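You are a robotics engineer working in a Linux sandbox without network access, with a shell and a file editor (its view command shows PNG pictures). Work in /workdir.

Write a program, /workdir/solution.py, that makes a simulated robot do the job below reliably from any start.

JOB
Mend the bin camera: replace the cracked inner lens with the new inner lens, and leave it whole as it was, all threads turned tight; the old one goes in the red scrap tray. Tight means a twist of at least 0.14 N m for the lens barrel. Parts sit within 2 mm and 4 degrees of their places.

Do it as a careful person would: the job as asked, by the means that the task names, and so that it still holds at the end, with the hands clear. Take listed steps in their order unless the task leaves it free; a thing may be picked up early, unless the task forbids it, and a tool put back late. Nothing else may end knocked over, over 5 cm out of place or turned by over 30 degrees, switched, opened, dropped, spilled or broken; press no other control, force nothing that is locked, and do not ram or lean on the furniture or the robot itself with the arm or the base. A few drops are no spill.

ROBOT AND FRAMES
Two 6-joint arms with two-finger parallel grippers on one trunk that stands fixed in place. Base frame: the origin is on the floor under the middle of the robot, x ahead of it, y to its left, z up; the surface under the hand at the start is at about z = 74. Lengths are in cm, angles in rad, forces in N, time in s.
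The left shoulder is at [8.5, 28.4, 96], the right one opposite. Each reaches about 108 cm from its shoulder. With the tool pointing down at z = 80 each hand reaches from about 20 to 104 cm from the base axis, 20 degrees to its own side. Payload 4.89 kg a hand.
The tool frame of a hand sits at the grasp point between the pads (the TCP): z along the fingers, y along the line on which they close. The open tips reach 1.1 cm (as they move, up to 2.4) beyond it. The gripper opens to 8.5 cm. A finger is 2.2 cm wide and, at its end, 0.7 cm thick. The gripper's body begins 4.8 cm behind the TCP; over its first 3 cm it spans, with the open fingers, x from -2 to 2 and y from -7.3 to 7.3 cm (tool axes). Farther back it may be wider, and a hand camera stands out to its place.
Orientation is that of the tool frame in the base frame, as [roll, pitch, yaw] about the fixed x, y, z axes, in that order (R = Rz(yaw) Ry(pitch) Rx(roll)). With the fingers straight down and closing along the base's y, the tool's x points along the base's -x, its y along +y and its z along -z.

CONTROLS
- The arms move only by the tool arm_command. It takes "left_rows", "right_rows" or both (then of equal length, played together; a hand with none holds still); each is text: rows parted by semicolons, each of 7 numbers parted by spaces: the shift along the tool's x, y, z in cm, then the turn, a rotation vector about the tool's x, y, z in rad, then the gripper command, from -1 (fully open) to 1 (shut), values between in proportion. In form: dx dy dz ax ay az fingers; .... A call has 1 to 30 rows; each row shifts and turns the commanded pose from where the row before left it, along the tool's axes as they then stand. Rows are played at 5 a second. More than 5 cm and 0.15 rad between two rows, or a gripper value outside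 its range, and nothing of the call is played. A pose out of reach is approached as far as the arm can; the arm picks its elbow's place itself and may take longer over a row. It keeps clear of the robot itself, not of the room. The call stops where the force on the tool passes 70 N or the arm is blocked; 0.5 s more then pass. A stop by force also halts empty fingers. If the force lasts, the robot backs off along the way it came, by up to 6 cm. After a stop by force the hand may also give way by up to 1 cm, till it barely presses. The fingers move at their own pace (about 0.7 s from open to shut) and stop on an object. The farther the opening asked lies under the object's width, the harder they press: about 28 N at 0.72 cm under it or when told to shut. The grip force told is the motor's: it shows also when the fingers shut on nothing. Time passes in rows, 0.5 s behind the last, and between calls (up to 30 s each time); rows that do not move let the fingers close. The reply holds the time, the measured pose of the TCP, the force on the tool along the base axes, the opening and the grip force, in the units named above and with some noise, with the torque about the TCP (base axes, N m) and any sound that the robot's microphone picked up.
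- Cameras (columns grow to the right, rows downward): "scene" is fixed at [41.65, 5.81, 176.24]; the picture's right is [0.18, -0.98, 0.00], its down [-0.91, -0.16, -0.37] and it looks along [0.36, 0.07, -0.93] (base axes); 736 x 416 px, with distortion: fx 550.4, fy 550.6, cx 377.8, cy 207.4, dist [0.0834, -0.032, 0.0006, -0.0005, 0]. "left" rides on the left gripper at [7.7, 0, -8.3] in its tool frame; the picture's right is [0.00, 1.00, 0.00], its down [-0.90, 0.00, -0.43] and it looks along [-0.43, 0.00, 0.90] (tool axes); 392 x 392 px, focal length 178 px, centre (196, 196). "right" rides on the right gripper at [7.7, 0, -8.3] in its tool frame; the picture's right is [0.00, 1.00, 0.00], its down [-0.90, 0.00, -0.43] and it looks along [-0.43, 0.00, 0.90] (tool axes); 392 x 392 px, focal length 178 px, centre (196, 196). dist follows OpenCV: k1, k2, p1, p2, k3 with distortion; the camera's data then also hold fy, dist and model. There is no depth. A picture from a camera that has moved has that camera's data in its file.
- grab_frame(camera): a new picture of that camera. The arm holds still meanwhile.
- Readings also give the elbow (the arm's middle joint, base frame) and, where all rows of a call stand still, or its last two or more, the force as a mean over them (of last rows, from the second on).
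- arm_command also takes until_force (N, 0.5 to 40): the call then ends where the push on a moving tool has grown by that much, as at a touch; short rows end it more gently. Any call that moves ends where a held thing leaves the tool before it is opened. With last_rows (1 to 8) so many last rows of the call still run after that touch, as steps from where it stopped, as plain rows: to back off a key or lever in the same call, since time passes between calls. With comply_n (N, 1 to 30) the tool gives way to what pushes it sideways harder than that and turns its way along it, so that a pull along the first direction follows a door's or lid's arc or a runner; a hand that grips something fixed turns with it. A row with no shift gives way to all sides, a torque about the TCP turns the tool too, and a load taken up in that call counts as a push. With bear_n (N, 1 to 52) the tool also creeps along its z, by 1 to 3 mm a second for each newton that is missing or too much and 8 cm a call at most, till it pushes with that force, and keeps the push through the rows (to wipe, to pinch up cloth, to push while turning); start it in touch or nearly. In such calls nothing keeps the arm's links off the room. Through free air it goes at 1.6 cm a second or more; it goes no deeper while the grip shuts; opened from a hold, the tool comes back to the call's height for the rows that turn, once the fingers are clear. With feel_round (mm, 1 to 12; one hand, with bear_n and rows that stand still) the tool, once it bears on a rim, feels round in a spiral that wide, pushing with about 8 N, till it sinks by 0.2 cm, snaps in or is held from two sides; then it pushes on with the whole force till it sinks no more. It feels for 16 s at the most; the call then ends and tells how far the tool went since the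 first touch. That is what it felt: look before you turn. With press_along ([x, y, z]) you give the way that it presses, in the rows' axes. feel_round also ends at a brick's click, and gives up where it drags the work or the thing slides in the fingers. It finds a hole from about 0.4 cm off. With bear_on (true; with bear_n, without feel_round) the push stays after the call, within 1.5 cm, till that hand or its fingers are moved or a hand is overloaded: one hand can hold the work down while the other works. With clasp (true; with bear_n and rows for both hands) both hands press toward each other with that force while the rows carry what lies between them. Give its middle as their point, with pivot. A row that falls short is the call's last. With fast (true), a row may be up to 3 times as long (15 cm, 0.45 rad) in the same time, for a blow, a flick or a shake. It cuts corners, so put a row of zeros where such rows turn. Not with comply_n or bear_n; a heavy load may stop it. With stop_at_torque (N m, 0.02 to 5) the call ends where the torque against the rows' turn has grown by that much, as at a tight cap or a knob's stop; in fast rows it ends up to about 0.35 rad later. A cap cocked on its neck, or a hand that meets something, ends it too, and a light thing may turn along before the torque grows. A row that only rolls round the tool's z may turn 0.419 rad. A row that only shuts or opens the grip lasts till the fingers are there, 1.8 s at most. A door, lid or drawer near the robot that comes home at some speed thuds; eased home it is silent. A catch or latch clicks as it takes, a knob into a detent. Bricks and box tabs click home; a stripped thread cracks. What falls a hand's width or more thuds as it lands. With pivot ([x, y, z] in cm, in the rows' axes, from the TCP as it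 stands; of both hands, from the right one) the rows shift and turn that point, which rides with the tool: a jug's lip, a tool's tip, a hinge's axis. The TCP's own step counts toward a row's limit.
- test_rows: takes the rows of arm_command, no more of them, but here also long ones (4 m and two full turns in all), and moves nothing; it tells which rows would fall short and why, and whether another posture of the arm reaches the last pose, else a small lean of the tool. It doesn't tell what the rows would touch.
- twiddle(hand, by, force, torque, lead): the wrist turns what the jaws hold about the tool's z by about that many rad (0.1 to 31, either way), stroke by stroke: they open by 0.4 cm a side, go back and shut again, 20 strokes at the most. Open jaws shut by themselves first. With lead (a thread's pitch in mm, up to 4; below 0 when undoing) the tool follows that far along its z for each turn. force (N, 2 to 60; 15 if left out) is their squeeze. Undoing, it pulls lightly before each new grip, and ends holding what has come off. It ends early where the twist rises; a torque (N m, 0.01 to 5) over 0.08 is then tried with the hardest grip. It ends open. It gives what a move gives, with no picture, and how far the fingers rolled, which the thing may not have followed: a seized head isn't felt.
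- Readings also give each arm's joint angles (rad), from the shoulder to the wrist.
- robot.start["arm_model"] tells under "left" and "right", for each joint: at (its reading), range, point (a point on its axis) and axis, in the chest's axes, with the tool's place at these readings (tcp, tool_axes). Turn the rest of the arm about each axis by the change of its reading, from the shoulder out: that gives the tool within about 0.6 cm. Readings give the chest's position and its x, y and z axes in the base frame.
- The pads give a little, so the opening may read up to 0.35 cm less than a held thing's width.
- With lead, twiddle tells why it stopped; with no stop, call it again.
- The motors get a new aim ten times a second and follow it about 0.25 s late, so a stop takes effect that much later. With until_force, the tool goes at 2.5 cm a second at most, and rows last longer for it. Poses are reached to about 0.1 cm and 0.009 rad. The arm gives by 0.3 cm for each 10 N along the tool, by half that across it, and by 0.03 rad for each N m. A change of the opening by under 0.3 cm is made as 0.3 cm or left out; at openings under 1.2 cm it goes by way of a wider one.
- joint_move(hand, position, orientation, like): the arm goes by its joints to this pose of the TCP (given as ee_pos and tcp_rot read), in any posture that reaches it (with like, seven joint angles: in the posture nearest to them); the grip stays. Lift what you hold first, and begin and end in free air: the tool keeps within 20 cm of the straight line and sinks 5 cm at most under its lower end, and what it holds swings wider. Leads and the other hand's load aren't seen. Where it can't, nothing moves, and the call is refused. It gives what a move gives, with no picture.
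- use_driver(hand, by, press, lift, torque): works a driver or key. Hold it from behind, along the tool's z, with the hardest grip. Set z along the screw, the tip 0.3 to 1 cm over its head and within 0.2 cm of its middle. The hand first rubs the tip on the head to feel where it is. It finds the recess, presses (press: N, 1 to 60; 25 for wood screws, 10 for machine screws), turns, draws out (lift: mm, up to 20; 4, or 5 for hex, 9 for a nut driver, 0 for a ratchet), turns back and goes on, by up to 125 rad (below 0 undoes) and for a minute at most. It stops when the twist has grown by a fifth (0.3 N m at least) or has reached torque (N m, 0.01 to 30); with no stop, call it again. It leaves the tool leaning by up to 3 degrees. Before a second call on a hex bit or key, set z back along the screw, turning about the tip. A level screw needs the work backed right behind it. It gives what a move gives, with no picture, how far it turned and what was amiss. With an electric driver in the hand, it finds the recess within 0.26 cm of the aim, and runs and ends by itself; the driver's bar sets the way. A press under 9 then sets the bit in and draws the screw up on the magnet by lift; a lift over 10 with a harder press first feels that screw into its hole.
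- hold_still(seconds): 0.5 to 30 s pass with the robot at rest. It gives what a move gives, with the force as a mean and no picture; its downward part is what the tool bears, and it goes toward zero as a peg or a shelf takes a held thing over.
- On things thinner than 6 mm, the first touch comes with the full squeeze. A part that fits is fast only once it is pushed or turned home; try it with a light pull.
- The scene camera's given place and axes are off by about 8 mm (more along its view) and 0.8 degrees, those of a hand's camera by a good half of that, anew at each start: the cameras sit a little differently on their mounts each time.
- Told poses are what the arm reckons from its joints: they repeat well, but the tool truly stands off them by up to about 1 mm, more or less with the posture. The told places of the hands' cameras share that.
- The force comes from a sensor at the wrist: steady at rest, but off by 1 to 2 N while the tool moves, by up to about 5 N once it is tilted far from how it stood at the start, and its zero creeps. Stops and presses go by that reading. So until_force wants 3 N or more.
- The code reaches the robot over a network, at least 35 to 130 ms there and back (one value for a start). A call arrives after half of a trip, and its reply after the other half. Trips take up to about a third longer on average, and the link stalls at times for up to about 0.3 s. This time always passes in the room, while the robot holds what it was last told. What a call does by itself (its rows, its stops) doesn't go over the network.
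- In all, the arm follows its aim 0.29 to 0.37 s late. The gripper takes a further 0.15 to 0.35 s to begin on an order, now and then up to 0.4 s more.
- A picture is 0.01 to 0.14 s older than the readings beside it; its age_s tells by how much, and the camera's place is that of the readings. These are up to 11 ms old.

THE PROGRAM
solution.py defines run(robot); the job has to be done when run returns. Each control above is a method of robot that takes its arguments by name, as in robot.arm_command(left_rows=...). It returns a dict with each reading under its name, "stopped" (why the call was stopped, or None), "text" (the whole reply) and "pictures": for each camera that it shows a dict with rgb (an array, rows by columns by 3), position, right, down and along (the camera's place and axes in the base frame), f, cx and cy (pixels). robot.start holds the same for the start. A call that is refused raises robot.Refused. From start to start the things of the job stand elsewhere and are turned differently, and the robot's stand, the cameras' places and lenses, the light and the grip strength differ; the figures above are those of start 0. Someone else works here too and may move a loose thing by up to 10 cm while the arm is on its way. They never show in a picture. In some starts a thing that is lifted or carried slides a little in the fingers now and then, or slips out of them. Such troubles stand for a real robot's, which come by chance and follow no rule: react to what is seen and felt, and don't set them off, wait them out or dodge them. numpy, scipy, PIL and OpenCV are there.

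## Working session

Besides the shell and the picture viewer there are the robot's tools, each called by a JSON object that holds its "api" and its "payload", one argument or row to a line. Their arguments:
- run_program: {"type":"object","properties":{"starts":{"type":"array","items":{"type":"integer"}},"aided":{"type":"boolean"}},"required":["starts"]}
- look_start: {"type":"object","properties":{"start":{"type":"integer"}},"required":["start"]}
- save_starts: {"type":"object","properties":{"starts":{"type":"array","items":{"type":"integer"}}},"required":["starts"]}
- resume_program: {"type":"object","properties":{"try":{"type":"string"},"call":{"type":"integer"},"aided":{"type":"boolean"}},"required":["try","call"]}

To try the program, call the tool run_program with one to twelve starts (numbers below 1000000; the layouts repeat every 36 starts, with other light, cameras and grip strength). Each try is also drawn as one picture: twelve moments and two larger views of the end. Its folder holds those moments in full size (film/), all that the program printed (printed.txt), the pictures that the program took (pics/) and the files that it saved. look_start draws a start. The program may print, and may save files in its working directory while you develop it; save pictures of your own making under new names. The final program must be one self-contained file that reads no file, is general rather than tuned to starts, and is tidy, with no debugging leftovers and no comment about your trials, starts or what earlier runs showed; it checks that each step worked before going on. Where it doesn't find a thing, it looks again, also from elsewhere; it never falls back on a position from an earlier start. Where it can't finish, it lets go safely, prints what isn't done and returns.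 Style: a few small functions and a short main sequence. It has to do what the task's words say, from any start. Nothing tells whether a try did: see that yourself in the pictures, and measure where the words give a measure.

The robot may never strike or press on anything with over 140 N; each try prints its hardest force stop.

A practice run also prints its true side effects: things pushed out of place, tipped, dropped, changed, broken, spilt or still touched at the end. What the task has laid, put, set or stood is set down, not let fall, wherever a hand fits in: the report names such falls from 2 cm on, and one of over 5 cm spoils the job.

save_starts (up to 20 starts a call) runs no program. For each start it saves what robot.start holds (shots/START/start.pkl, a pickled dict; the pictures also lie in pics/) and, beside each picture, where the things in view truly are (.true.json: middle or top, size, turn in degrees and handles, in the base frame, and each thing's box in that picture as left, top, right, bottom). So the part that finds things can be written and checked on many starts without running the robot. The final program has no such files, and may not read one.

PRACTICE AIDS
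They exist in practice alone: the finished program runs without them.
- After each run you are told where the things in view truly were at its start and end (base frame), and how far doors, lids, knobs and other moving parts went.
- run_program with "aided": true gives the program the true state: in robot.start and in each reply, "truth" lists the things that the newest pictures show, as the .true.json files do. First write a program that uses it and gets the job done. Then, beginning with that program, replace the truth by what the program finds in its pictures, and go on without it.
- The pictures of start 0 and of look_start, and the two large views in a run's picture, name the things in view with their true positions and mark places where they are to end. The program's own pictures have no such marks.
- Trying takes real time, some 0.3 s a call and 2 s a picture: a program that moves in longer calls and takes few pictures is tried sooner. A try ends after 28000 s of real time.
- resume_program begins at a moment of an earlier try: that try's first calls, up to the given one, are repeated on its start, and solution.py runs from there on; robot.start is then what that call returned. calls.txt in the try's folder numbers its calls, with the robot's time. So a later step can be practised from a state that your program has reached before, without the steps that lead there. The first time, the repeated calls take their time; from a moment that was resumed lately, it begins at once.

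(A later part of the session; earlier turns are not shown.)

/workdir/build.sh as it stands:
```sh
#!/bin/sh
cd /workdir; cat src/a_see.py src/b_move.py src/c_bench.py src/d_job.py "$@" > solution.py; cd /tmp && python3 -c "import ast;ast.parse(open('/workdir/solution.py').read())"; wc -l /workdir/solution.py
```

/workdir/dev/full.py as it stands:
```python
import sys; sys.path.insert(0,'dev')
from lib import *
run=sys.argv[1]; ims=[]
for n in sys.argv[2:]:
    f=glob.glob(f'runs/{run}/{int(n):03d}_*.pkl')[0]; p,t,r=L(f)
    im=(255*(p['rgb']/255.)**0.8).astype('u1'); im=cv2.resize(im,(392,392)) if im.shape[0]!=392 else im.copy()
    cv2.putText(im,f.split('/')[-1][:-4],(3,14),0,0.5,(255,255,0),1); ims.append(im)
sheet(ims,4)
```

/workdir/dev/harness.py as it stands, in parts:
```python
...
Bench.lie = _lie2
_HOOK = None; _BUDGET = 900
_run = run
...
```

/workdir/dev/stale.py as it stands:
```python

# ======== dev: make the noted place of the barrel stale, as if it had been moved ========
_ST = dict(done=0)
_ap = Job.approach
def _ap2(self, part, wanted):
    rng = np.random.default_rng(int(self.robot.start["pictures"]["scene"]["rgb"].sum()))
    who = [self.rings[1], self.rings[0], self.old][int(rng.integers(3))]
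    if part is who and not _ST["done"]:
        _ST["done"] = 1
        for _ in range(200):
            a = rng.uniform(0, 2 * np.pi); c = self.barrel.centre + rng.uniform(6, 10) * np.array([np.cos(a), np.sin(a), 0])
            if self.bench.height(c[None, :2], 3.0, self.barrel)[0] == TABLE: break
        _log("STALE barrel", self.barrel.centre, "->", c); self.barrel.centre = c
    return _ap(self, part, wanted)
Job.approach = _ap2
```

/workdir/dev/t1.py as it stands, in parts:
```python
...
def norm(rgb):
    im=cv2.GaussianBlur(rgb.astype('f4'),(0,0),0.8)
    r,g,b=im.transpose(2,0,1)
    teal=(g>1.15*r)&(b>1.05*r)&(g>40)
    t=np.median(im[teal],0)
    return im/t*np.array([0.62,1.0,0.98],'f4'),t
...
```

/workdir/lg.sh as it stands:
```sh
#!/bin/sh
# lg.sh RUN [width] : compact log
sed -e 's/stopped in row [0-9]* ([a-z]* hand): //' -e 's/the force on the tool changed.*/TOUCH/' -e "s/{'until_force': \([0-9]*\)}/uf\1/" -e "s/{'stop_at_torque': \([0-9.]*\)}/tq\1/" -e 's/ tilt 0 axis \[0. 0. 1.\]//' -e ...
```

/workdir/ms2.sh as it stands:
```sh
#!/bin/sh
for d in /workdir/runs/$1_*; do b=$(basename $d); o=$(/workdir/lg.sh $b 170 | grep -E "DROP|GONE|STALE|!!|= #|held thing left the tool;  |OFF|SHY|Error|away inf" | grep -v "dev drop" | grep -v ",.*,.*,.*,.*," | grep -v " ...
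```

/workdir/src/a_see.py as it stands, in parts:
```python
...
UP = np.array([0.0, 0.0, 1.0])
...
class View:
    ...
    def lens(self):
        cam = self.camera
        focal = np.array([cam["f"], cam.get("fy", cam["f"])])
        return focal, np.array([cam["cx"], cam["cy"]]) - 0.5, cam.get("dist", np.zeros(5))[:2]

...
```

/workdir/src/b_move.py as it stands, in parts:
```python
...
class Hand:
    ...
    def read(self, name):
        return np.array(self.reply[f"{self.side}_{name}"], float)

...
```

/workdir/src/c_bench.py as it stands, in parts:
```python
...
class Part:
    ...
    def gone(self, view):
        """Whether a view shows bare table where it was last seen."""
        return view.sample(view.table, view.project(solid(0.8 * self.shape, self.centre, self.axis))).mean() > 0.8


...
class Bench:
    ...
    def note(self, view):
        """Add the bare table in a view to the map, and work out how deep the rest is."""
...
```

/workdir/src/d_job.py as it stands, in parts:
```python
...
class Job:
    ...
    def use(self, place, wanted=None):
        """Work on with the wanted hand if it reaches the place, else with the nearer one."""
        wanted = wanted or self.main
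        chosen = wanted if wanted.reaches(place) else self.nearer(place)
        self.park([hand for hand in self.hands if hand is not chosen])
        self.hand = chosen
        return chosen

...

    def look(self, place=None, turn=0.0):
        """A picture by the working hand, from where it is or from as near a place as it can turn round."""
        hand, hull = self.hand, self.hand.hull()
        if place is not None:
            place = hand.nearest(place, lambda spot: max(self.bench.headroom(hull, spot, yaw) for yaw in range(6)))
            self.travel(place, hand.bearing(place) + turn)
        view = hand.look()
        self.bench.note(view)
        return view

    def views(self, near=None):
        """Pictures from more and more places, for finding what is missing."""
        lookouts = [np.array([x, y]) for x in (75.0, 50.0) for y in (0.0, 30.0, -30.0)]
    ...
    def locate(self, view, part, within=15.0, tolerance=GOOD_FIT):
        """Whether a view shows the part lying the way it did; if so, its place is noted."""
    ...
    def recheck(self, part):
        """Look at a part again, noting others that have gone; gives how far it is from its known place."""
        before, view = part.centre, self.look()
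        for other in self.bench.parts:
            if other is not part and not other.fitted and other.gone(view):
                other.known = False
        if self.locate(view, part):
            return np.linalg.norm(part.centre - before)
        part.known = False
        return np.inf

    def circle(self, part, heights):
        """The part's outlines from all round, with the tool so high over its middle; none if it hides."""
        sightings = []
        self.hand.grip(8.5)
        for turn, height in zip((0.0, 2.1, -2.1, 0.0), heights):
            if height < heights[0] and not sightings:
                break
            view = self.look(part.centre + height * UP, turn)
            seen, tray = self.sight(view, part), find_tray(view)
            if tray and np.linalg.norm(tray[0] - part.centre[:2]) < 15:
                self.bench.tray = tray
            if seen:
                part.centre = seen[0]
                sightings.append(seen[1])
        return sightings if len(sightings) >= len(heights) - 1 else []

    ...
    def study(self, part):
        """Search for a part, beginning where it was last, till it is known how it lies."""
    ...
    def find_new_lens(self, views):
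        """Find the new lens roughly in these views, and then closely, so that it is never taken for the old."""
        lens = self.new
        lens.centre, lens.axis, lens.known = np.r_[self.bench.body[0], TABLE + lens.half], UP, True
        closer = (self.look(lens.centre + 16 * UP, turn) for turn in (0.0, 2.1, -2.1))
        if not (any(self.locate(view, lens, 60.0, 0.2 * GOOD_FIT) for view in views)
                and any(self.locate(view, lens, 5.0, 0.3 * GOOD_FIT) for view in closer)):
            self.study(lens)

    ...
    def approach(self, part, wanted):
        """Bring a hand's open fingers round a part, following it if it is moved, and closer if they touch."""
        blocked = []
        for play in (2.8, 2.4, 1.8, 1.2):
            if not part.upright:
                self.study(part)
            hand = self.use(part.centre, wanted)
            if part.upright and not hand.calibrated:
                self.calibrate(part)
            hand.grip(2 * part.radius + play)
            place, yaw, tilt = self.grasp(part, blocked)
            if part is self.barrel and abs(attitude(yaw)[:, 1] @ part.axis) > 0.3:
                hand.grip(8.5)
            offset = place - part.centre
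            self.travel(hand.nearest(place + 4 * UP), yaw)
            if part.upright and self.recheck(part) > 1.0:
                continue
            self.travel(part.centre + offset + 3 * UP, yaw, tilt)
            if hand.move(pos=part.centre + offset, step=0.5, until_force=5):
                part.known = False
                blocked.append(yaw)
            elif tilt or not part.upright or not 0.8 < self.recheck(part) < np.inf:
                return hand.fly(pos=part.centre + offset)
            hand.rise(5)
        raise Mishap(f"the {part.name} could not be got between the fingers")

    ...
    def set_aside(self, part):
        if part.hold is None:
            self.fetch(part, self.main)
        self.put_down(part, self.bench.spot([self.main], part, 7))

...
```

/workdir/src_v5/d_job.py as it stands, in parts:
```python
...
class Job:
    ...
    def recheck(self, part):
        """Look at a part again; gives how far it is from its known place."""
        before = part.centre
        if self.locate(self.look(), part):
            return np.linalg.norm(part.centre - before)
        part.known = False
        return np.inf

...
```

{"api": "run_program", "payload": {
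  "starts": [1120,1116,1118,1121,1122,1123,1124,1125],
  "aided": true
}}

```text
start 1120: the program ran to its end; ended at 641 s after 337 calls; force stops 0; side effects: none; picture: runs/036_start1120/film.png
truly, at the start (base frame, cm): inner lens middle [72.2, 18.7, 74.9], turned -22.0 degrees; light filter middle [77.5, 0.0, 84.1], turned -90.0 degrees; lens barrel middle [77.5, 0.0, 82.0], turned -90.0 degrees; red scrap tray top [80.5, -35.0, 74.4], turned 90.0 degrees; scrap tray middle [80.5, -35.0, 75.5], turned -90.0 degrees
truly, at the end (base frame, cm): light filter middle [77.5, 0.0, 84.1], turned -159.0 degrees; lens barrel middle [77.5, 0.0, 82.0], turned 119.0 degrees; cracked inner lens middle [80.6, -35.0, 75.3], turned -115.0 degrees; red scrap tray top [80.5, -35.0, 74.4], turned 90.0 degrees
The new lens is fitted, the barrel is tight and the cracked lens is in the tray.

start 1116: the program ran to its end; ended at 1169 s after 568 calls; force stops 0; side effects: none; picture: runs/036_start1116/film.png
truly, at the start (base frame, cm): inner lens middle [76.2, 42.9, 74.9], turned 66.0 degrees; light filter middle [77.5, 15.0, 84.1], turned -90.0 degrees; lens barrel middle [77.5, 15.0, 82.0], turned -90.0 degrees; red scrap tray top [80.5, -20.0, 74.4], turned 90.0 degrees; scrap tray middle [80.5, -20.0, 75.5], turned -90.0 degrees
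truly, at the end (base frame, cm): light filter middle [77.5, 15.0, 84.1], turned -96.0 degrees; lens barrel middle [77.5, 15.0, 82.0], turned 129.0 degrees; cracked inner lens middle [80.5, -20.0, 75.3], turned 51.0 degrees; red scrap tray top [80.5, -20.0, 74.4], turned 90.0 degrees
The new lens is fitted, the barrel is tight and the cracked lens is in the tray.

start 1118: the program ran to its end; ended at 2201 s after 902 calls; force stops 0; side effects: none; picture: runs/036_start1118/film.png
truly, at the start (base frame, cm): inner lens middle [95.7, 33.8, 74.9], turned 104.0 degrees; light filter middle [82.5, 15.0, 84.1], turned -90.0 degrees; lens barrel middle [82.5, 15.0, 82.0], turned -90.0 degrees; red scrap tray top [85.5, -20.0, 74.4], turned 90.0 degrees; scrap tray middle [85.5, -20.0, 75.5], turned -90.0 degrees
truly, at the end (base frame, cm): inner lens middle [82.5, 15.0, 80.2], turned -124.0 degrees; iris ring middle [75.0, 33.1, 74.9], turned -79.0 degrees; outer lens middle [70.0, 25.0, 74.9], turned -154.0 degrees; light filter middle [70.0, 5.0, 74.9], turned -169.0 degrees; lens barrel middle [66.5, 16.2, 77.4], turned -12.0 degrees; cracked inner lens middle [85.7, -20.0, 75.3], turned 37.0 degrees; red scrap tray top [85.5, -20.0, 74.4], turned 90.0 degrees; leaflet middle [106.3, 2.5, 87.3], turned -83.0 degrees; scrap tray middle [85.5, -20.0, 75.5], turned -90.0 degrees
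ve
    stop = self.play(path[first:first + 30], **options)
  File "solution.py", line 321, in play
    self.reply = self.robot.arm_command(**{f"{self.side}_rows": text}, **options)
                 ~~~~~~~~~~~~~~~~~~~~~~^^^^^^^^^^^^^^^^^^^^^^^^^^^^^^^^^^^^^^^^^^
  File "solution.py", line 1164, in arm_command
    rep = s.r.arm_command(**k); s._t(rep); s.state = rep
                                ~~~~^^^^^
  File "solution.py", line 1159, in _t
    if _S["calls"] > _BUDGET: raise RuntimeError("dev budget")
                              ^^^^^^^^^^^^^^^^^^^^^^^^^^^^^^^^
RuntimeError: dev budget

start 1121: the program ran to its end; ended at 644 s after 335 calls; force stops 0; side effects: none; picture: runs/036_start1121/film.png
truly, at the start (base frame, cm): inner lens middle [75.9, 31.5, 74.9], turned 87.0 degrees; light filter middle [72.5, 15.0, 84.1], turned -90.0 degrees; lens barrel middle [72.5, 15.0, 82.0], turned -90.0 degrees; red scrap tray top [75.5, -20.0, 74.4], turned 90.0 degrees; scrap tray middle [75.5, -20.0, 75.5], turned -90.0 degrees
truly, at the end (base frame, cm): light filter middle [72.5, 15.0, 84.1], turned -131.0 degrees; lens barrel middle [72.5, 15.0, 82.0], turned 126.0 degrees; cracked inner lens middle [75.6, -20.0, 75.3], turned -113.0 degrees; red scrap tray top [75.5, -20.0, 74.4], turned 90.0 degrees
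The new lens is fitted, the barrel is tight and the cracked lens is in the tray.

start 1122: the program ran to its end; ended at 648 s after 315 calls; force stops 0; side effects: none; picture: runs/036_start1122/film.png
truly, at the start (base frame, cm): inner lens middle [93.0, 25.1, 74.9], turned 6.0 degrees; light filter middle [82.5, 10.0, 84.1], turned -90.0 degrees; lens barrel middle [82.5, 10.0, 82.0], turned -90.0 degrees; red scrap tray top [85.5, -25.0, 74.4], turned 90.0 degrees; scrap tray middle [85.5, -25.0, 75.5], turned -90.0 degrees
truly, at the end (base frame, cm): inner lens middle [93.0, 25.1, 74.9], turned 6.0 degrees; iris ring middle [75.0, 28.1, 74.9], turned -79.0 degrees; outer lens middle [70.0, 19.9, 74.9], turned -173.0 degrees; light filter middle [70.0, 0.0, 74.9], turned -170.0 degrees; lens barrel middle [63.9, 8.4, 77.4], turned 14.0 degrees; cracked inner lens middle [71.4, 10.8, 74.9], turned -4.0 degrees; red scrap tray top [85.5, -25.0, 74.4], turned 90.0 degrees
Stopped: stopped in row 2 (right hand): the force on the tool changed by as much as was asked; the commanded pose now lies on the row's line, as far along as the tool got. Not done: scrapping the cracked lens; fitting the new lens, the rings and the barrel.

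start 1123: the program ran to its end; ended at 1042 s after 519 calls; force stops 0; side effects: none; picture: runs/036_start1123/film.png
truly, at the start (base frame, cm): inner lens middle [87.0, -12.3, 74.9], turned -100.0 degrees; light filter middle [77.5, -5.0, 84.1], turned -90.0 degrees; lens barrel middle [77.5, -5.0, 82.0], turned -90.0 degrees; red scrap tray top [80.5, -40.0, 74.4], turned 90.0 degrees; scrap tray middle [80.5, -40.0, 75.5], turned -90.0 degrees
truly, at the end (base frame, cm): light filter middle [77.5, -5.0, 84.1], turned -100.0 degrees; lens barrel middle [77.5, -5.0, 82.0], turned 125.0 degrees; cracked inner lens middle [80.6, -40.0, 75.3], turned -116.0 degrees; red scrap tray top [80.5, -40.0, 74.4], turned 90.0 degrees
The new lens is fitted, the barrel is tight and the cracked lens is in the tray.

start 1124: the program ran to its end; ended at 651 s after 324 calls; force stops 0; side effects: none; picture: runs/036_start1124/film.png
truly, at the start (base frame, cm): inner lens middle [63.4, 6.2, 74.9], turned -30.0 degrees; light filter middle [77.5, 0.0, 84.1], turned -90.0 degrees; lens barrel middle [77.5, 0.0, 82.0], turned -90.0 degrees; red scrap tray top [80.5, -35.0, 74.4], turned 90.0 degrees; scrap tray middle [80.5, -35.0, 75.5], turned -90.0 degrees; leaflet middle [98.5, 8.2, 87.3], turned -70.0 degrees
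truly, at the end (base frame, cm): light filter middle [77.5, 0.0, 84.1], turned 178.0 degrees; lens barrel middle [77.5, 0.0, 82.0], turned 126.0 degrees; cracked inner lens middle [80.6, -35.0, 75.3], turned -115.0 degrees; red scrap tray top [80.5, -35.0, 74.4], turned 90.0 degrees
The new lens is fitted, the barrel is tight and the cracked lens is in the tray.

start 1125: the program ran to its end; ended at 738 s after 376 calls; force stops 0; side effects: none; picture: runs/036_start1125/film.png
truly, at the start (base frame, cm): inner lens middle [85.1, 27.7, 74.9], turned 45.0 degrees; light filter middle [87.5, 5.0, 84.1], turned -90.0 degrees; lens barrel middle [87.5, 5.0, 82.0], turned -90.0 degrees; red scrap tray top [90.5, -30.0, 74.4], turned 90.0 degrees; scrap tray middle [90.5, -30.0, 75.5], turned -90.0 degrees
truly, at the end (base frame, cm): light filter middle [87.5, 5.0, 84.1], turned -155.0 degrees; lens barrel middle [87.5, 5.0, 82.0], turned -153.0 degrees; cracked inner lens middle [90.5, -30.0, 75.3], turned -92.0 degrees; red scrap tray top [90.5, -30.0, 74.4], turned 90.0 degrees
The new lens is fitted, the barrel is tight and the cracked lens is in the tray.
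```

```bash
cd /workdir && ./lg.sh 036_start1122 150 | sed -n '/STALE/,$p' | head -70
```

```text
 128 245.5 STALE barrel [69.92 9.95 77.35] -> [61.59 4.98 77.35]
 128 245.5 approach l cracked lens right
 129 247.2 grasp [82.46 9.96 82.25] yaw-b 0.00 tilt 0.00
 132 251.7 see#25 cracked lens away 0.03 miss 0.15 err [-0.06 -0.02 0. ] true [82.5 10. 80.2]
 134 255.4 > l uf5 [82.51, 9.96, 82.26] F [0.1, 0.3, 1.0] Mz 0.02 w 6.48 
 135 255.4 see#26 cracked lens away 0.05 miss 0.15 err [-0.08 -0.07 0. ] true [82.5 10. 80.2]
 136 256.6 close_on l cracked lens
 138 258.6 see#27 cracked lens away 0.03 miss 0.21 err [-0.05 0.01 0. ] true [82.5 9.9 80.2]
 138 258.6 put_down l cracked lens [71. 10.] 0.0
 142 265.7 > l uf3 [70.99, 9.97, 79.17] F [-0.5, 0.1, 2.2] Mz -0.02 w 3.55 TOUCH
 144 268.5 approach l cracked lens right
 144 268.5 study l cracked lens
 157 299.1 > l  [71.47, 10.64, 81.71] F [-0.3, -0.1, 3.4] Mz -0.02 w 8.57 TOUCH
 157 299.1 !! Mishap TOUCH
 157 299.1 free_hand l
 159 301.5 take_stock l
 159 301.5 study l cracked lens
 172 330.2 > l  [71.52, 10.58, 81.69] F [-0.1, -0.1, 3.6] Mz 0.0 w 8.57 TOUCH
 172 330.2 !! Mishap TOUCH
 172 330.2 free_hand l
 174 332.7 take_stock l
 174 332.7 study l cracked lens
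 187 361.3 > l  [71.39, 10.7, 81.74] F [-0.1, 0.5, 3.8] Mz -0.01 w 8.57 TOUCH
 187 361.3 !! Mishap TOUCH
 187 361.3 free_hand l
 189 363.7 take_stock l
 189 363.7 study l cracked lens
 202 392.6 > l  [71.56, 10.67, 81.67] F [-0.1, 0.0, 3.8] Mz 0.0 w 8.59 TOUCH
 202 392.6 !! Mishap TOUCH
 202 392.6 free_hand l
 204 395.0 take_stock l
 204 395.0 study l cracked lens
 217 423.9 > l  [71.51, 10.63, 81.61] F [-0.1, -0.2, 3.8] Mz 0.0 w 8.59 TOUCH
 217 423.9 !! Mishap TOUCH
 217 423.9 free_hand l
 219 426.4 take_stock l
 219 426.4 study l cracked lens
 232 455.2 > l  [71.54, 10.58, 81.6] F [-0.1, -0.3, 4.0] Mz -0.01 w 8.59 TOUCH
 232 455.2 !! Mishap TOUCH
 232 455.2 free_hand l
 234 457.6 take_stock l
 234 457.6 study l cracked lens
 247 486.3 > l  [71.47, 10.64, 81.7] F [-0.1, -0.3, 4.2] Mz -0.01 w 8.59 TOUCH
 247 486.3 !! Mishap TOUCH
 247 486.3 free_hand l
 249 488.7 take_stock l
 249 488.7 study l cracked lens
 262 517.7 > l  [71.43, 10.72, 81.71] F [-0.1, 0.5, 3.6] Mz -0.02 w 8.57 TOUCH
 262 517.7 !! Mishap TOUCH
 262 517.7 free_hand l
 264 520.1 take_stock l
 264 520.1 study l cracked lens
 277 549.2 > l  [71.42, 10.67, 81.7] F [0.0, 0.6, 1.9] Mz -0.03 w 8.57 TOUCH
 277 549.2 !! Mishap TOUCH
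 277 549.2 free_hand l
 279 551.6 take_stock l
 279 551.6 study l cracked lens
 298 594.0 = #70 miss 0.24 err [0.01 -0.08 -0.03] true [71.4 10.8 74.9] 
 298 594.0 scrap l
 298 594.0 approach l cracked lens right
 300 604.7 calibrate r cracked lens
 311 635.2 > r  [70.63, 11.31, 81.22] F [-0.1, -0.3, 2.1] Mz 0.01 w 8.52 TOUCH
 311 635.2 !! Mishap TOUCH
 311 635.2 withdraw r
 311 635.2 free_hand r
 315 647.6 END real 362 {'inner lens': ([93.0, 25.1, 74.9], 0), 'iris ring': ([75.0, 28.1, 74.9], 0), 'outer lens': ([70.0, 19.9, 74.9], 0), 'light fi
```

```bash
cd /workdir && ./ms2.sh 036 40 | cut -c1-130 | grep -v "^$" | head -120
```

```text
== 036_start1116
  94 195.8 STALE barrel [64.9 15.09 77.35] -> [56.13 17.59 77.35]
 110 220.1 see#20 outer lens away inf miss 0.21 (unseen)
 141 280.6 = #29 miss 0.51  true [66. 14.9 74.9] 
 227 453.7 = #52 miss 0.14  true [76.8 -12.1 75.8] tilt 61 axis [-0.19 0.82 0.55] 
 246 500.6 = #59 miss 0.14  true [76.8 -12.1 75.8] tilt 61 axis [-0.2 0.81 0.55] 
 285 606.5 = #66 miss 0.12  true [60.9 -10.9 74.9] 
 323 684.8 > l  [76.71, 30.06, 81.74] SLIP  
 346 734.6 = #83 miss 0.15  true [76.6 34.6 74.9] 
 393 806.0 GONE lens barrel  true [62. 15.2 77.4]
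 417 855.6 = #103 miss 0.64  true [61.9 15.4 77.4] tilt 0 axis [-0.03 0.01 1. ] 
 423 867.8 see#105 outer lens away inf miss 0.63 (unseen)
 452 931.3 = #112 miss 0.13  true [60. -4. 74.9] 
 509 1033.2 = #129 miss 0.45  true [61.9 15.4 77.4] 
== 036_start1118
 128 238.5 STALE barrel [70.1 14.91 77.35] -> [62.47 16.87 77.35]
 144 260.5 GONE lens barrel  true [67. 15.1 77.4]
 144 260.5 see#28 cracked lens away inf miss 0.19 (unseen)
 166 308.6 = #35 miss 0.55  true [71.1 15.1 74.9] 
 211 421.7 = #48 miss 0.51  true [67. 15.1 77.4] tilt 0 axis [-0.01 0. 1. ] 
 240 500.7 = #56 miss 0.30  true [71.1 15.1 74.9] tilt 0 axis [-0.31 0.14 -0.94] 
 269 582.8 = #63 miss 0.27  true [71.1 15.1 74.9] tilt 0 axis [-0.42 -0.05 -0.91] 
 298 669.0 = #70 miss 0.29  true [71.1 15.1 74.9] tilt 0 axis [-0.39 -0.07 -0.92] 
 307 699.1 !! Mishap the cracked lens could not be got between the fingers
 329 752.9 = #77 miss 0.30  true [71.1 15.1 74.9] tilt 0 axis [-0.36 -0.12 -0.93] 
 348 798.3 = #84 miss 0.26  true [71.1 15.1 74.9] tilt 0 axis [-0.42 -0.08 -0.91] 
 377 880.2 = #91 miss 0.31  true [71.1 15.1 74.9] tilt 0 axis [-0.4 0.04 -0.91] 
 406 964.6 = #98 miss 0.32  true [71.1 15.1 74.9] tilt 0 axis [-0.38 -0.11 -0.92] 
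 434 1045.4 = #105 miss 0.31  true [71.1 15.1 74.9] tilt 0 axis [-0.38 -0.12 -0.92] 
 443 1079.0 !! Mishap the cracked lens could not be got between the fingers
 465 1133.1 = #112 miss 0.29  true [71.1 15.1 74.9] tilt 0 axis [-0.39 -0.02 -0.92] 
 484 1179.4 = #119 miss 0.33  true [71.1 15.1 74.9] tilt 0 axis [0.09 -0.17 0.98] 
 512 1259.1 = #126 miss 0.32  true [71.1 15.1 74.9] tilt 0 axis [-0.45 0.13 -0.88] 
 542 1342.9 = #133 miss 0.24  true [71.1 15.1 74.9] tilt 0 axis [-0.39 -0.08 -0.92] 
 571 1424.8 = #140 miss 0.23  true [71.1 15.1 74.9] tilt 0 axis [-0.39 -0.09 -0.92] 
 580 1456.2 !! Mishap the cracked lens could not be got between the fingers
 602 1510.6 = #147 miss 0.28  true [71.1 15.1 74.9] tilt 0 axis [0.07 -0.05 1. ] 
 621 1556.4 = #154 miss 0.26  true [71.1 15.1 74.9] tilt 0 axis [0.03 -0.11 0.99] 
 649 1636.5 = #161 miss 0.29  true [71.1 15.1 74.9] tilt 0 axis [0.22 -0.41 0.88] 
 687 1739.7 = #168 miss 0.12  true [66.1 -11.8 74.9] 
 754 1895.8 = #184 miss 0.10  true [66.1 -11.9 74.9] 
 789 1961.8 = #194 miss 0.15  true [79.7 -2.1 74.9] tilt 180 axis [0. 0. -1.] 
 808 2008.4 = #201 miss 0.16  true [79.7 -2.1 74.9] tilt 180 axis [0. 0. -1.] 
 843 2087.9 = #208 miss 0.41  true [65.3 -11.2 75.8] tilt 90 axis [-0.75 -0.67 -0.01] 
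 877 2164.6 = #215 miss 0.13  true [66.7 -11.3 74.9] 
    if _S["calls"] > _BUDGET: raise RuntimeError("dev budget")
RuntimeError: dev budget
== 036_start1120
 110 210.5 STALE barrel [66. 0.03 77.35] -> [60.31 -3.69 77.35]
 122 228.7 !! Mishap the left arm is not where it was sent
 124 234.8 !! Mishap the left arm is not where it was sent
 155 301.5 = #30 miss 0.42  true [67. 2. 74.9] 
== 036_start1121
 128 249.3 STALE barrel [59.96 15.03 77.35] -> [52.58 19.17 77.35]
 227 425.6 GONE lens barrel  true [60. 15. 77.4]
 251 476.6 = #59 miss 0.34  true [60. 15. 77.4] 
== 036_start1122
 128 245.5 STALE barrel [69.92 9.95 77.35] -> [61.59 4.98 77.35]
 157 299.1 !! Mishap TOUCH
 172 330.2 !! Mishap TOUCH
 187 361.3 !! Mishap TOUCH
 202 392.6 !! Mishap TOUCH
 217 423.9 !! Mishap TOUCH
 232 455.2 !! Mishap TOUCH
 247 486.3 !! Mishap TOUCH
 262 517.7 !! Mishap TOUCH
 277 549.2 !! Mishap TOUCH
 298 594.0 = #70 miss 0.24  true [71.4 10.8 74.9] 
 311 635.2 !! Mishap TOUCH
== 036_start1123
  93 192.3 STALE barrel [64.96 -5.04 77.35] -> [70. 2.82 77.35]
  97 199.7 GONE lens barrel  true [65. -5. 77.4]
 121 247.9 = #25 miss 0.52  true [65. -5. 77.4] 
 258 467.0 = #61 miss 0.15  true [70.4 -16.4 74.9] tilt 180 axis [-0.03 -0.03 -1. ] 
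 286 532.4 = #70 miss 0.14  true [70.4 -16.4 74.9] tilt 180 axis [-0.04 -0.03 -1. ] 
 322 615.2 = #77 miss 0.44  true [62.1 -26.1 75.8] tilt 90 axis [0.01 1. -0.1 ] 
 355 690.8 = #84 miss 0.14  true [61.6 -25.5 74.9] tilt 180 axis [0. 0. -1.] 
 389 770.1 = #91 miss 0.53  true [62.8 -26.1 75.8] tilt 90 axis [-0.06 -1. 0.04] 
 422 847.9 = #98 miss 0.19  true [62.2 -24.8 74.9] 
== 036_start1124
 128 255.8 STALE barrel [65.05 -3.01 77.35] -> [55.11 -2.54 77.35]
 246 468.4 see#56 lens barrel away inf miss 1.88  true [65. -2.9 77.4] UNKNOWN
 266 513.3 = #63 miss 0.35  true [65. -2.9 77.4] 
 322 642.1 OFF 0.05 cm 0.032 rad
 324 651.4 OFF 0.64 cm 0.011 rad
== 036_start1125
  59 131.9 see#7 lens barrel away inf miss 2.19  true [87.5 5. 88.3] UNKNOWN
  59 131.9 !! Mishap the lens barrel has slid too far in the fingers
  88 190.2 = #14 miss 0.65  true [75. 5.1 77.4] 
 156 309.9 STALE barrel [74.98 5.04 77.35] -> [80.07 -3.28 77.35]
 160 315.8 GONE lens barrel  true [75. 5.1 77.4]
 184 364.6 = #41 miss 0.43  true [75. 5.1 77.4] 
```

```bash
cd /workdir && ./lg.sh 036_start1118 150 | sed -n '/= #48/,/= #77/p'; python3 dev/full.py 036_start1118 51 52 53 54 55 56
```

```text
 211 421.7 = #48 miss 0.51 err [0.04 -0.11 -0.15] true [67. 15.1 77.4] tilt 0 axis [-0.01 0. 1. ] 
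 211 421.7 approach l cracked lens right
 214 431.9 grasp [71.2 14.94 76.92] yaw-b 0.00 tilt 0.00
 217 444.3 see#49 cracked lens away 0.09 miss 0.44 err [0.03 -0.09 -0.03] true [71.1 15.1 74.9]
 219 447.7 > r uf5 [71.15, 15.04, 82.51] F [0.2, -0.5, 2.2] Mz -0.01 w 6.45 TOUCH
 220 449.0 study r cracked lens
 240 500.7 = #56 miss 0.30 err [-0.04 -0.14 0.72] true [71.1 15.1 74.9] tilt 0 axis [-0.31 0.14 -0.94] 
 243 511.5 grasp [71.44 14.45 76.99] yaw-b 1.51 tilt -0.61
 248 529.1 > r uf5 [71.42, 14.51, 82.41] F [-0.3, -2.0, 0.9] Mz -0.06 w 6.05 TOUCH
 249 530.4 study r cracked lens
 269 582.8 = #63 miss 0.27 err [-0.01 -0.07 0.74] true [71.1 15.1 74.9] tilt 0 axis [-0.42 -0.05 -0.91] 
 272 594.2 grasp [70.47 15.15 76.88] yaw-b -0.91 tilt -0.61
 277 614.1 > r uf5 [70.52, 15.18, 79.25] F [-1.9, -1.0, 1.3] Mz 0.06 w 5.45 the force on the tool change 
 278 616.2 study r cracked lens
 298 669.0 = #70 miss 0.29 err [-0.01 -0.06 0.78] true [71.1 15.1 74.9] tilt 0 axis [-0.39 -0.07 -0.92] 
 301 680.5 grasp [71.12 14.41 76.97] yaw-b 0.91 tilt -0.61
 306 697.9 > r uf5 [71.16, 14.4, 83.1] F [0.1, -2.1, 2.1] Mz 0.05 w 4.85 TOUCH
 307 699.1 !! Mishap the cracked lens could not be got between the fingers
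 307 699.1 free_hand r
 309 702.1 take_stock r
 309 702.1 study r cracked lens
 329 752.9 = #77 miss 0.30 err [-0.01 -0.03 0.74] true [71.1 15.1 74.9] tilt 0 axis [-0.36 -0.12 -0.93] 
```

View /workdir/pics/v.png

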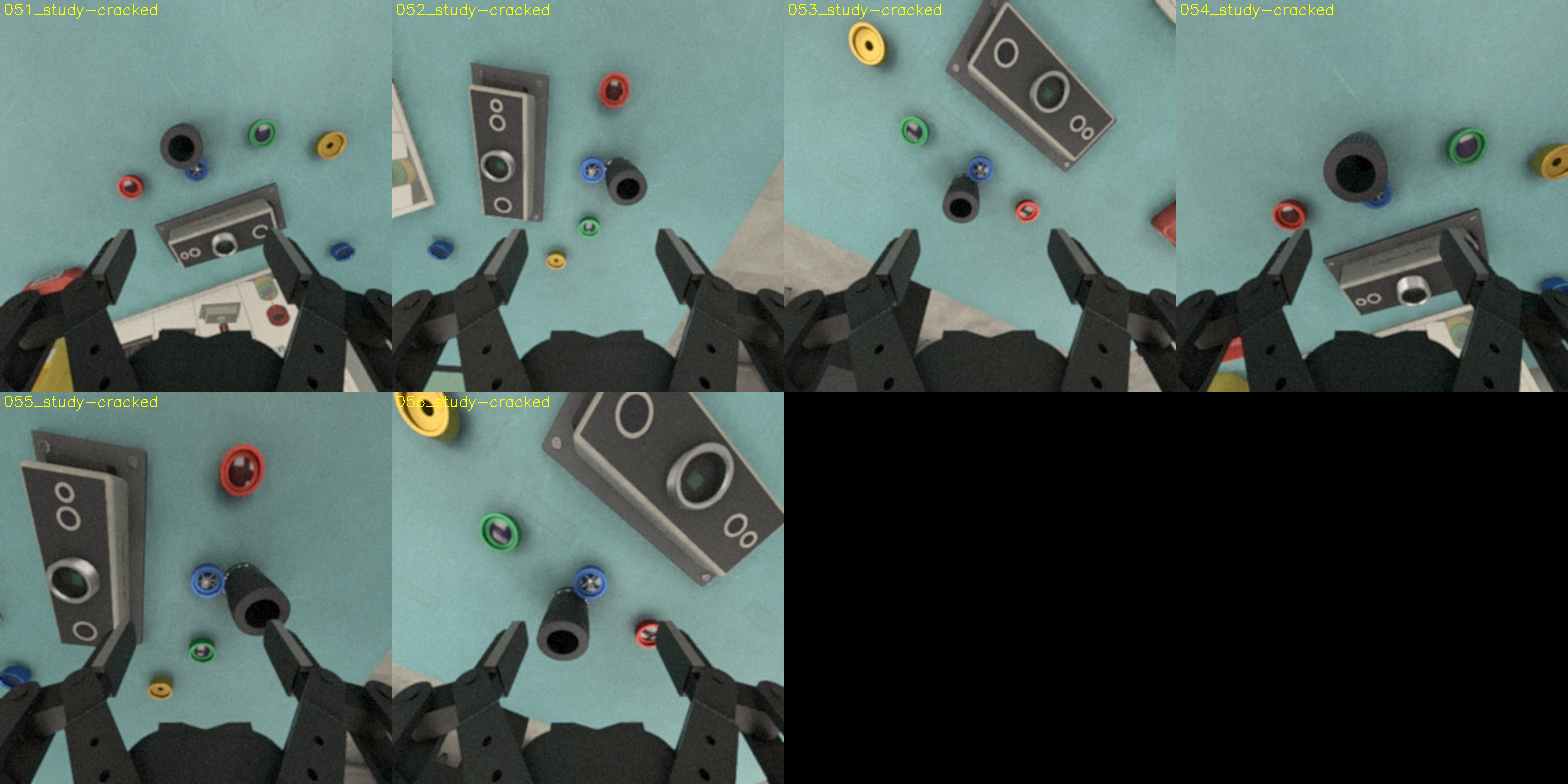

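```bash
cd /workdir && python3 - <<'E'
p='src/d_job.py'; s=open(p).read()
s=s.replace('''        """Look at a part again, noting others that have gone; gives how far it is from its known place."""
        before, view = part.centre, self.look()
        for other in self.bench.parts:
            if other is not part and not other.fitted and other.gone(view):
                other.known = False
        if self.locate(view, part):
''','''        """Look at a part again; gives how far it is from its known place."""
        before = part.centre
        if self.locate(self.look(sought=part), part):
''')
s=s.replace('''    def look(self, place=None, turn=0.0):''','''    def look(self, place=None, turn=0.0, sought=None):''')
s=s.replace('''        view = hand.look()
        self.bench.note(view)
''','''        view = hand.look()
        self.bench.note(view)
        for part in self.bench.parts:
            if part is not sought and part.gone(view):
                part.known = False
''')
s=s.replace("view = self.look(part.centre + height * UP, turn)","view = self.look(part.centre + height * UP, turn, part)")
s=s.replace("self.look(lens.centre + 16 * UP, turn) for","self.look(lens.centre + 16 * UP, turn, lens) for")
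s=s.replace('''                self.study(part)
            hand = self.use(part.centre, wanted)
''','''                self.study(part)
            if part is not self.barrel and np.linalg.norm((part.centre - self.barrel.centre)[:2]) < 6:
                self.set_aside(self.barrel)
                self.study(part)
            hand = self.use(part.centre, wanted)
''')
open(p,'w').write(s)
p='src/c_bench.py'; s=open(p).read()
s=s.replace('''        """Whether a view shows bare table where it was last seen."""
        return view''','''        """Whether it lay loose, and a view shows bare table in its place."""
        if self.centre is None or self.fitted or self.hold:
            return False
        return view''')
open(p,'w').write(s)
E
./build.sh dev/harness.py dev/stale.py; sed -i 's/_HOOK = None; _BUDGET = 900/_HOOK = None; _BUDGET = 1200/' dev/harness.py;  ./build.sh dev/harness.py dev/stale.py
```

```text
1262 /workdir/solution.py
1262 /workdir/solution.py
```

{"api": "run_program", "payload": {
  "starts": [1118,1122,1116,1126,1127,1128,1129,1130,1131,1132],
  "aided": true
}}

```text
start 1118: the program ran to its end; ended at 1074 s after 528 calls; force stops 0; side effects: none; picture: runs/037_start1118/film.png
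truly, at the start (base frame, cm): inner lens middle [95.7, 33.8, 74.9], turned 104.0 degrees; light filter middle [82.5, 15.0, 84.1], turned -90.0 degrees; lens barrel middle [82.5, 15.0, 82.0], turned -90.0 degrees; red scrap tray top [85.5, -20.0, 74.4], turned 90.0 degrees; scrap tray middle [85.5, -20.0, 75.5], turned -90.0 degrees
truly, at the end (base frame, cm): light filter middle [82.5, 15.0, 84.1], turned -2.0 degrees; lens barrel middle [82.5, 15.0, 82.0], turned -166.0 degrees; cracked inner lens middle [85.5, -20.1, 75.3], turned -29.0 degrees; red scrap tray top [85.5, -20.0, 74.4], turned 90.0 degrees
The new lens is fitted, the barrel is tight and the cracked lens is in the tray.

start 1122: the program ran to its end; ended at 773 s after 380 calls; force stops 0; side effects: none; picture: runs/037_start1122/film.png
truly, at the start (base frame, cm): inner lens middle [93.0, 25.1, 74.9], turned 6.0 degrees; light filter middle [82.5, 10.0, 84.1], turned -90.0 degrees; lens barrel middle [82.5, 10.0, 82.0], turned -90.0 degrees; red scrap tray top [85.5, -25.0, 74.4], turned 90.0 degrees; scrap tray middle [85.5, -25.0, 75.5], turned -90.0 degrees
truly, at the end (base frame, cm): light filter middle [82.4, 10.0, 84.1], turned 46.0 degrees; lens barrel middle [82.5, 10.0, 82.0], turned 125.0 degrees; cracked inner lens middle [85.5, -25.1, 75.3], turned 148.0 degrees; red scrap tray top [85.5, -25.0, 74.4], turned 90.0 degrees
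The new lens is fitted, the barrel is tight and the cracked lens is in the tray.

start 1116: the program ran to its end; ended at 1055 s after 519 calls; force stops 0; side effects: none; picture: runs/037_start1116/film.png
truly, at the start (base frame, cm): inner lens middle [76.2, 42.9, 74.9], turned 66.0 degrees; light filter middle [77.5, 15.0, 84.1], turned -90.0 degrees; lens barrel middle [77.5, 15.0, 82.0], turned -90.0 degrees; red scrap tray top [80.5, -20.0, 74.4], turned 90.0 degrees; scrap tray middle [80.5, -20.0, 75.5], turned -90.0 degrees
truly, at the end (base frame, cm): light filter middle [77.5, 15.1, 84.1], turned -160.0 degrees; lens barrel middle [77.5, 15.0, 82.0], turned -7.0 degrees; cracked inner lens middle [80.6, -20.1, 75.3], turned -163.0 degrees; red scrap tray top [80.5, -20.0, 74.4], turned 90.0 degrees
The new lens is fitted, the barrel is tight and the cracked lens is in the tray.

start 1126: the program ran to its end; ended at 1107 s after 554 calls; force stops 0; side effects: none; picture: runs/037_start1126/film.png
truly, at the start (base frame, cm): inner lens middle [70.2, 32.0, 74.9], turned -105.0 degrees; light filter middle [77.5, 15.0, 84.1], turned -90.0 degrees; lens barrel middle [77.5, 15.0, 82.0], turned -90.0 degrees; red scrap tray top [80.5, -20.0, 74.4], turned 90.0 degrees; scrap tray middle [80.5, -20.0, 75.5], turned -90.0 degrees
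truly, at the end (base frame, cm): light filter middle [77.5, 15.0, 84.1], turned -175.0 degrees; lens barrel middle [77.5, 15.0, 82.0], turned -88.0 degrees; cracked inner lens middle [80.6, -20.0, 75.3], turned -111.0 degrees; red scrap tray top [80.5, -20.0, 74.4], turned 90.0 degrees
The new lens is fitted, the barrel is tight and the cracked lens is in the tray.

start 1127: the program ran to its end; ended at 1061 s after 492 calls; force stops 0; side effects: none; picture: runs/037_start1127/film.png
truly, at the start (base frame, cm): inner lens middle [76.5, 11.4, 74.9], turned -101.0 degrees; light filter middle [87.5, 5.0, 84.1], turned -90.0 degrees; lens barrel middle [87.5, 5.0, 82.0], turned -90.0 degrees; red scrap tray top [90.5, -30.0, 74.4], turned 90.0 degrees
truly, at the end (base frame, cm): light filter middle [87.4, 5.0, 84.1], turned -177.0 degrees; lens barrel middle [87.5, 5.0, 82.0], turned -77.0 degrees; cracked inner lens middle [90.4, -30.0, 75.3], turned 0.0 degrees; red scrap tray top [90.5, -30.0, 74.4], turned 90.0 degrees
The new lens is fitted, the barrel is tight and the cracked lens is in the tray.

start 1128: the program ran to its end; ended at 790 s after 392 calls; force stops 0; side effects: none; picture: runs/037_start1128/film.png
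truly, at the start (base frame, cm): inner lens middle [72.5, 12.8, 74.9], turned 30.0 degrees; light filter middle [82.5, 5.0, 84.1], turned -90.0 degrees; lens barrel middle [82.5, 5.0, 82.0], turned -90.0 degrees; red scrap tray top [85.5, -30.0, 74.4], turned 90.0 degrees; scrap tray middle [85.5, -30.0, 75.5], turned -90.0 degrees
truly, at the end (base frame, cm): light filter middle [82.6, 5.0, 84.1], turned 2.0 degrees; lens barrel middle [82.5, 5.0, 82.0], turned 70.0 degrees; cracked inner lens middle [85.4, -30.0, 75.3], turned -113.0 degrees; red scrap tray top [85.5, -30.0, 74.4], turned 90.0 degrees
The new lens is fitted, the barrel is tight and the cracked lens is in the tray.

start 1129: the program ran to its end; ended at 726 s after 355 calls; force stops 0; side effects: none; picture: runs/037_start1129/film.png
truly, at the start (base frame, cm): inner lens middle [65.0, 31.7, 74.9], turned -148.0 degrees; light filter middle [72.5, 5.0, 84.1], turned -90.0 degrees; lens barrel middle [72.5, 5.0, 82.0], turned -90.0 degrees; red scrap tray top [75.5, -30.0, 74.4], turned 90.0 degrees; scrap tray middle [75.5, -30.0, 75.5], turned -90.0 degrees; leaflet middle [90.2, 11.5, 87.3], turned -87.0 degrees
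truly, at the end (base frame, cm): light filter middle [72.5, 5.0, 84.1], turned -33.0 degrees; lens barrel middle [72.5, 5.0, 82.0], turned 127.0 degrees; cracked inner lens middle [75.6, -30.0, 75.3], turned -116.0 degrees; red scrap tray top [75.5, -30.0, 74.4], turned 90.0 degrees
The new lens is fitted, the barrel is tight and the cracked lens is in the tray.

start 1130: the program ran to its end; ended at 965 s after 464 calls; force stops 0; side effects: none; picture: runs/037_start1130/film.png
truly, at the start (base frame, cm): inner lens middle [78.8, 27.1, 74.9], turned -55.0 degrees; light filter middle [82.5, 10.0, 84.1], turned -90.0 degrees; lens barrel middle [82.5, 10.0, 82.0], turned -90.0 degrees; red scrap tray top [85.5, -25.0, 74.4], turned 90.0 degrees
truly, at the end (base frame, cm): light filter middle [82.5, 10.0, 84.1], turned -21.0 degrees; lens barrel middle [82.5, 10.0, 82.0], turned -166.0 degrees; cracked inner lens middle [85.7, -25.0, 75.3], turned 104.0 degrees; red scrap tray top [85.5, -25.0, 74.4], turned 90.0 degrees
The new lens is fitted, the barrel is tight and the cracked lens is in the tray.

start 1131: the program ran to its end; ended at 918 s after 450 calls; force stops 0; side effects: none; picture: runs/037_start1131/film.png
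truly, at the start (base frame, cm): inner lens middle [63.6, 29.3, 74.9], turned -3.0 degrees; light filter middle [72.5, 5.0, 84.1], turned -90.0 degrees; lens barrel middle [72.5, 5.0, 82.0], turned -90.0 degrees; red scrap tray top [75.5, -30.0, 74.4], turned 90.0 degrees; scrap tray middle [75.5, -30.0, 75.5], turned -90.0 degrees
truly, at the end (base frame, cm): light filter middle [72.5, 5.1, 84.1], turned -170.0 degrees; lens barrel middle [72.5, 5.0, 82.0], turned -163.0 degrees; cracked inner lens middle [75.6, -30.0, 75.3], turned -119.0 degrees; red scrap tray top [75.5, -30.0, 74.4], turned 90.0 degrees
The new lens is fitted, the barrel is tight and the cracked lens is in the tray.

start 1132: the program ran to its end; ended at 1060 s after 511 calls; force stops 0; side effects: none; picture: runs/037_start1132/film.png
truly, at the start (base frame, cm): inner lens middle [84.5, 23.5, 74.9], turned 180.0 degrees; light filter middle [87.5, 5.0, 84.1], turned -90.0 degrees; lens barrel middle [87.5, 5.0, 82.0], turned -90.0 degrees; red scrap tray top [90.5, -30.0, 74.4], turned 90.0 degrees
truly, at the end (base frame, cm): light filter middle [87.5, 5.0, 84.1], turned -159.0 degrees; lens barrel middle [87.5, 5.0, 82.0], turned -174.0 degrees; cracked inner lens middle [90.4, -30.0, 75.3], turned -118.0 degrees; red scrap tray top [90.5, -30.0, 74.4], turned 90.0 degrees
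The new lens is fitted, the barrel is tight and the cracked lens is in the tray.
```

```bash
cd /workdir && ./ms2.sh 037 16 | cut -c1-130
```

```text
== 037_start1116
  93 195.5 STALE barrel [64.94 15.04 77.35] -> [56.16 17.54 77.35]
 109 219.1 see#20 outer lens away inf miss 0.24  true [66. 14.9 74.9] UNKNOWN
 121 236.3 GONE lens barrel  true [62. 15.1 77.4]
 141 283.0 = #29 miss 0.50  true [66. 14.9 74.9] 
 169 343.0 = #38 miss 0.67  true [62. 15.1 77.4] tilt 0 axis [-0.02 0.01 1. ] 
 297 587.1 = #74 miss 0.68  true [62. 15.1 77.4] tilt 0 axis [-0.02 0.01 1. ] 
 331 662.1 = #81 miss 0.43  true [58.8 -1.2 77.4] 
 341 679.2 > l  [58.86, -1.14, 85.06] SLIP  
 365 727.2 = #91 miss 0.29  true [62.7 3.8 76.3] tilt 90 axis [0.65 0.76 -0.01] 
 427 842.9 = #110 miss 0.33  true [62.7 3.8 76.3] tilt 90 axis [0.65 0.76 -0.01] 
 461 922.8 = #117 miss 0.44  true [59. 16.9 77.4] 
== 037_start1118
 128 241.5 STALE barrel [70.91 14.99 77.35] -> [63.28 16.95 77.35]
 144 262.9 GONE lens barrel  true [68.2 15.3 77.4]
 144 262.9 see#28 cracked lens away inf miss 1.74 (unseen)
 166 310.7 = #35 miss 0.71  true [72. 14.1 75.4] tilt 34 axis [0.53 -0.18 0.83] 
 196 396.5 = #42 miss 1.17  true [68.2 15.3 77.4] tilt 0 axis [-0.09 0.05 0.99] 
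 215 443.0 = #49 miss 0.29  true [72. 14.1 75.4] tilt 34 axis [-0.77 0.28 -0.57] 
 235 489.0 = #56 miss 0.98  true [68.2 15.3 77.4] tilt 0 axis [-0.06 0.02 1. ] 
 270 564.5 = #63 miss 0.58  true [76.9 40.8 77.4] 
 308 643.5 = #74 miss 0.12  true [71.7 14. 74.9] 
 420 847.4 > l  [69.96, 4.98, 80.86] SLIP  
 443 895.8 = #111 miss 0.12  true [68.5 4.6 74.9] 
== 037_start1122
 128 247.3 STALE barrel [69.86 10.04 77.35] -> [61.52 5.08 77.35]
 141 266.7 OFF 0.47 cm 0.002 rad
 144 270.5 OFF 0.45 cm 0.004 rad
 147 276.5 GONE lens barrel  true [66.9 9.3 77.4]
 168 325.3 = #34 miss 0.23  true [71.6 9.7 74.9] 
 214 445.3 = #47 miss 0.58  true [65.7 7. 77.4] 
== 037_start1126
 127 236.8 STALE barrel [65.92 15.05 77.35] -> [56.9 19.08 77.35]
 143 258.4 GONE lens barrel  true [62. 15.7 77.4]
 143 258.4 see#28 cracked lens away inf miss 0.19 (unseen)
 167 309.6 = #35 miss 0.45  true [66. 15.1 75.4] tilt 30 axis [-0.81 0.25 -0.52] 
 196 389.9 = #42 miss 0.90  true [62. 15.7 77.4] tilt 0 axis [-0.04 0.01 1. ] 
 215 435.8 = #49 miss 0.30  true [66. 15.1 75.4] tilt 30 axis [-0.78 0.23 -0.58] 
 235 481.3 = #56 miss 0.85  true [62. 15.7 77.4] tilt 0 axis [-0.04 0.02 1. ] 
 269 553.8 = #63 miss 0.52  true [62.9 47.8 77.4] 
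 280 572.3 > l  [59.81, 30.77, 84.96] SLIP  
 304 618.3 = #73 miss 0.31  true [65.4 39.6 76.3] tilt 90 axis [0.88 0.47 0.01] 
 323 663.7 = #80 miss 0.13  true [66.3 15.3 74.9] 
 459 900.3 = #118 miss 0.28  true [65.4 39.6 76.3] tilt 90 axis [0.88 0.47 0.01] 
 493 975.3 = #125 miss 0.51  true [58.4 18.3 77.4] 
== 037_start1127
 127 247.1 STALE barrel [76.01 2.05 77.35] -> [68.91 -3.36 77.35]
 143 271.4 GONE lens barrel  true [73.1 0.3 77.4]
 143 271.4 see#28 cracked lens away inf miss 0.16 (unseen)
 164 321.7 = #35 miss 0.35  true [76. 3.1 74.9] 
 209 445.9 = #48 miss 1.07  true [72.8 0.4 77.4] tilt 0 axis [-0.02 -0.03 1. ] 
 229 492.9 = #55 miss 0.90  true [72.8 0.4 77.4] tilt 0 axis [-0. 0. 1.] 
 263 570.3 = #62 miss 0.76  true [72.9 38. 77.4] 
 299 647.2 = #72 miss 0.22  true [76. 3.1 74.9] 
 331 735.0 = #81 miss 0.72  true [68. 8.1 77.4] 
== 037_start1128
  93 188.5 STALE barrel [71.03 3.97 77.35] -> [65.01 1.76 77.35]
 106 208.1 !! Mishap TOUCH
 135 272.1 = #26 miss 0.14  true [68. 21. 74.9] 
 280 535.8 see#65 lens barrel away inf miss 1.81  true [64.8 2.6 76.3] tilt 90 axis [0. 0. 1.] UNKNOWN
 300 579.0 = #72 miss 0.29  true [64.8 2.6 76.3] tilt 90 axis [0.14 0.99 0.01] 
 334 656.3 = #79 miss 0.47  true [62.6 3.5 77.4] 
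== 037_start1129
 128 259.1 STALE barrel [61.06 5. 77.35] -> [54.79 2.87 77.35]
 207 408.3 GONE lens barrel  true [61.1 5. 77.4]
 231 460.2 = #54 miss 0.39  true [61.1 5. 77.4] 
 235 467.5 GONE lens barrel  true [53.7 7.4 77.4]
 259 520.3 = #63 miss 0.41  true [53.7 7.4 77.4] 
 355 726.2 OFF 0.41 cm 0.010 rad
== 037_start1130
 127 248.4 STALE barrel [70.95 10. 77.35] -> [63.42 12.67 77.35]
 143 270.6 GONE lens barrel  true [67.9 10.2 77.4]
 143 270.6 see#28 cracked lens away inf miss 1.27  true [72.4 9.9 74.9] UNKNOWN
 165 321.6 = #35 miss 0.24  true [72.4 9.9 74.9] 
 209 437.7 = #48 miss 0.61  true [67.9 10.2 77.4] tilt 0 axis [-0.01 -0. 1. ] 
 229 483.7 = #55 miss 0.57  true [67.9 10.2 77.4] tilt 0 axis [-0.01 0. 1. ] 
 263 560.1 = #62 miss 0.41  true [67. 39.9 77.4] 
 301 640.9 = #73 miss 0.09  true [72.4 9.9 74.9] 
== 037_start1131
 110 220.6 STALE barrel [60.01 5.06 77.35] -> [50.91 9.13 77.35]
 126 243.5 see#24 iris ring away inf miss 0.11 (unseen)
 152 306.1 GONE lens barrel  true [56.4 6.4 77.4]
 172 352.5 = #37 miss 0.59  true [60.1 4.9 74.9] 
 202 429.2 = #46 miss 0.69  true [56.4 6.4 77.4] tilt 0 axis [-0.02 0.01 1. ] 
 265 555.9 = #65 miss 0.55  true [56.4 6.4 77.4] tilt 0 axis [-0.01 0.01 1. ] 
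 299 629.6 = #72 miss 0.39  true [67. 31. 77.4] 
 334 703.1 = #83 miss 0.11  true [60.1 4.9 74.9] 
== 037_start1132
 111 227.8 STALE barrel [74.82 5.08 77.35] -> [69.73 9.7 77.35]
 127 252.8 GONE lens barrel  true [73.2 5.4 77.4]
 127 252.8 see#24 iris ring away inf miss 0.09 (unseen)
 156 309.5 = #33 miss 0.87  true [73.2 5.4 77.4] tilt 0 axis [-0.02 0.01 1. ] 
 182 367.7 = #42 miss 0.48  true [77.1 4. 74.9] tilt 0 axis [-0.11 0.48 -0.87] 
 214 444.4 !! Mishap the cracked lens is not to be seen clearly
 235 494.5 = #57 miss 0.09  true [75.2 -18.6 74.9] 
 301 630.3 = #77 miss 0.56  true [77.1 4. 74.9] tilt 0 axis [0.17 -0.29 0.94] 
 321 678.4 = #84 miss 0.94  true [73.2 5.4 77.4] tilt 0 axis [-0.03 0.02 1. ] 
 355 754.6 = #91 miss 0.64  true [82. 31. 77.4] 
 394 835.9 = #102 miss 0.20  true [77.1 4. 74.9] 
 511 1059.6 OFF 0.42 cm 0.010 rad
```

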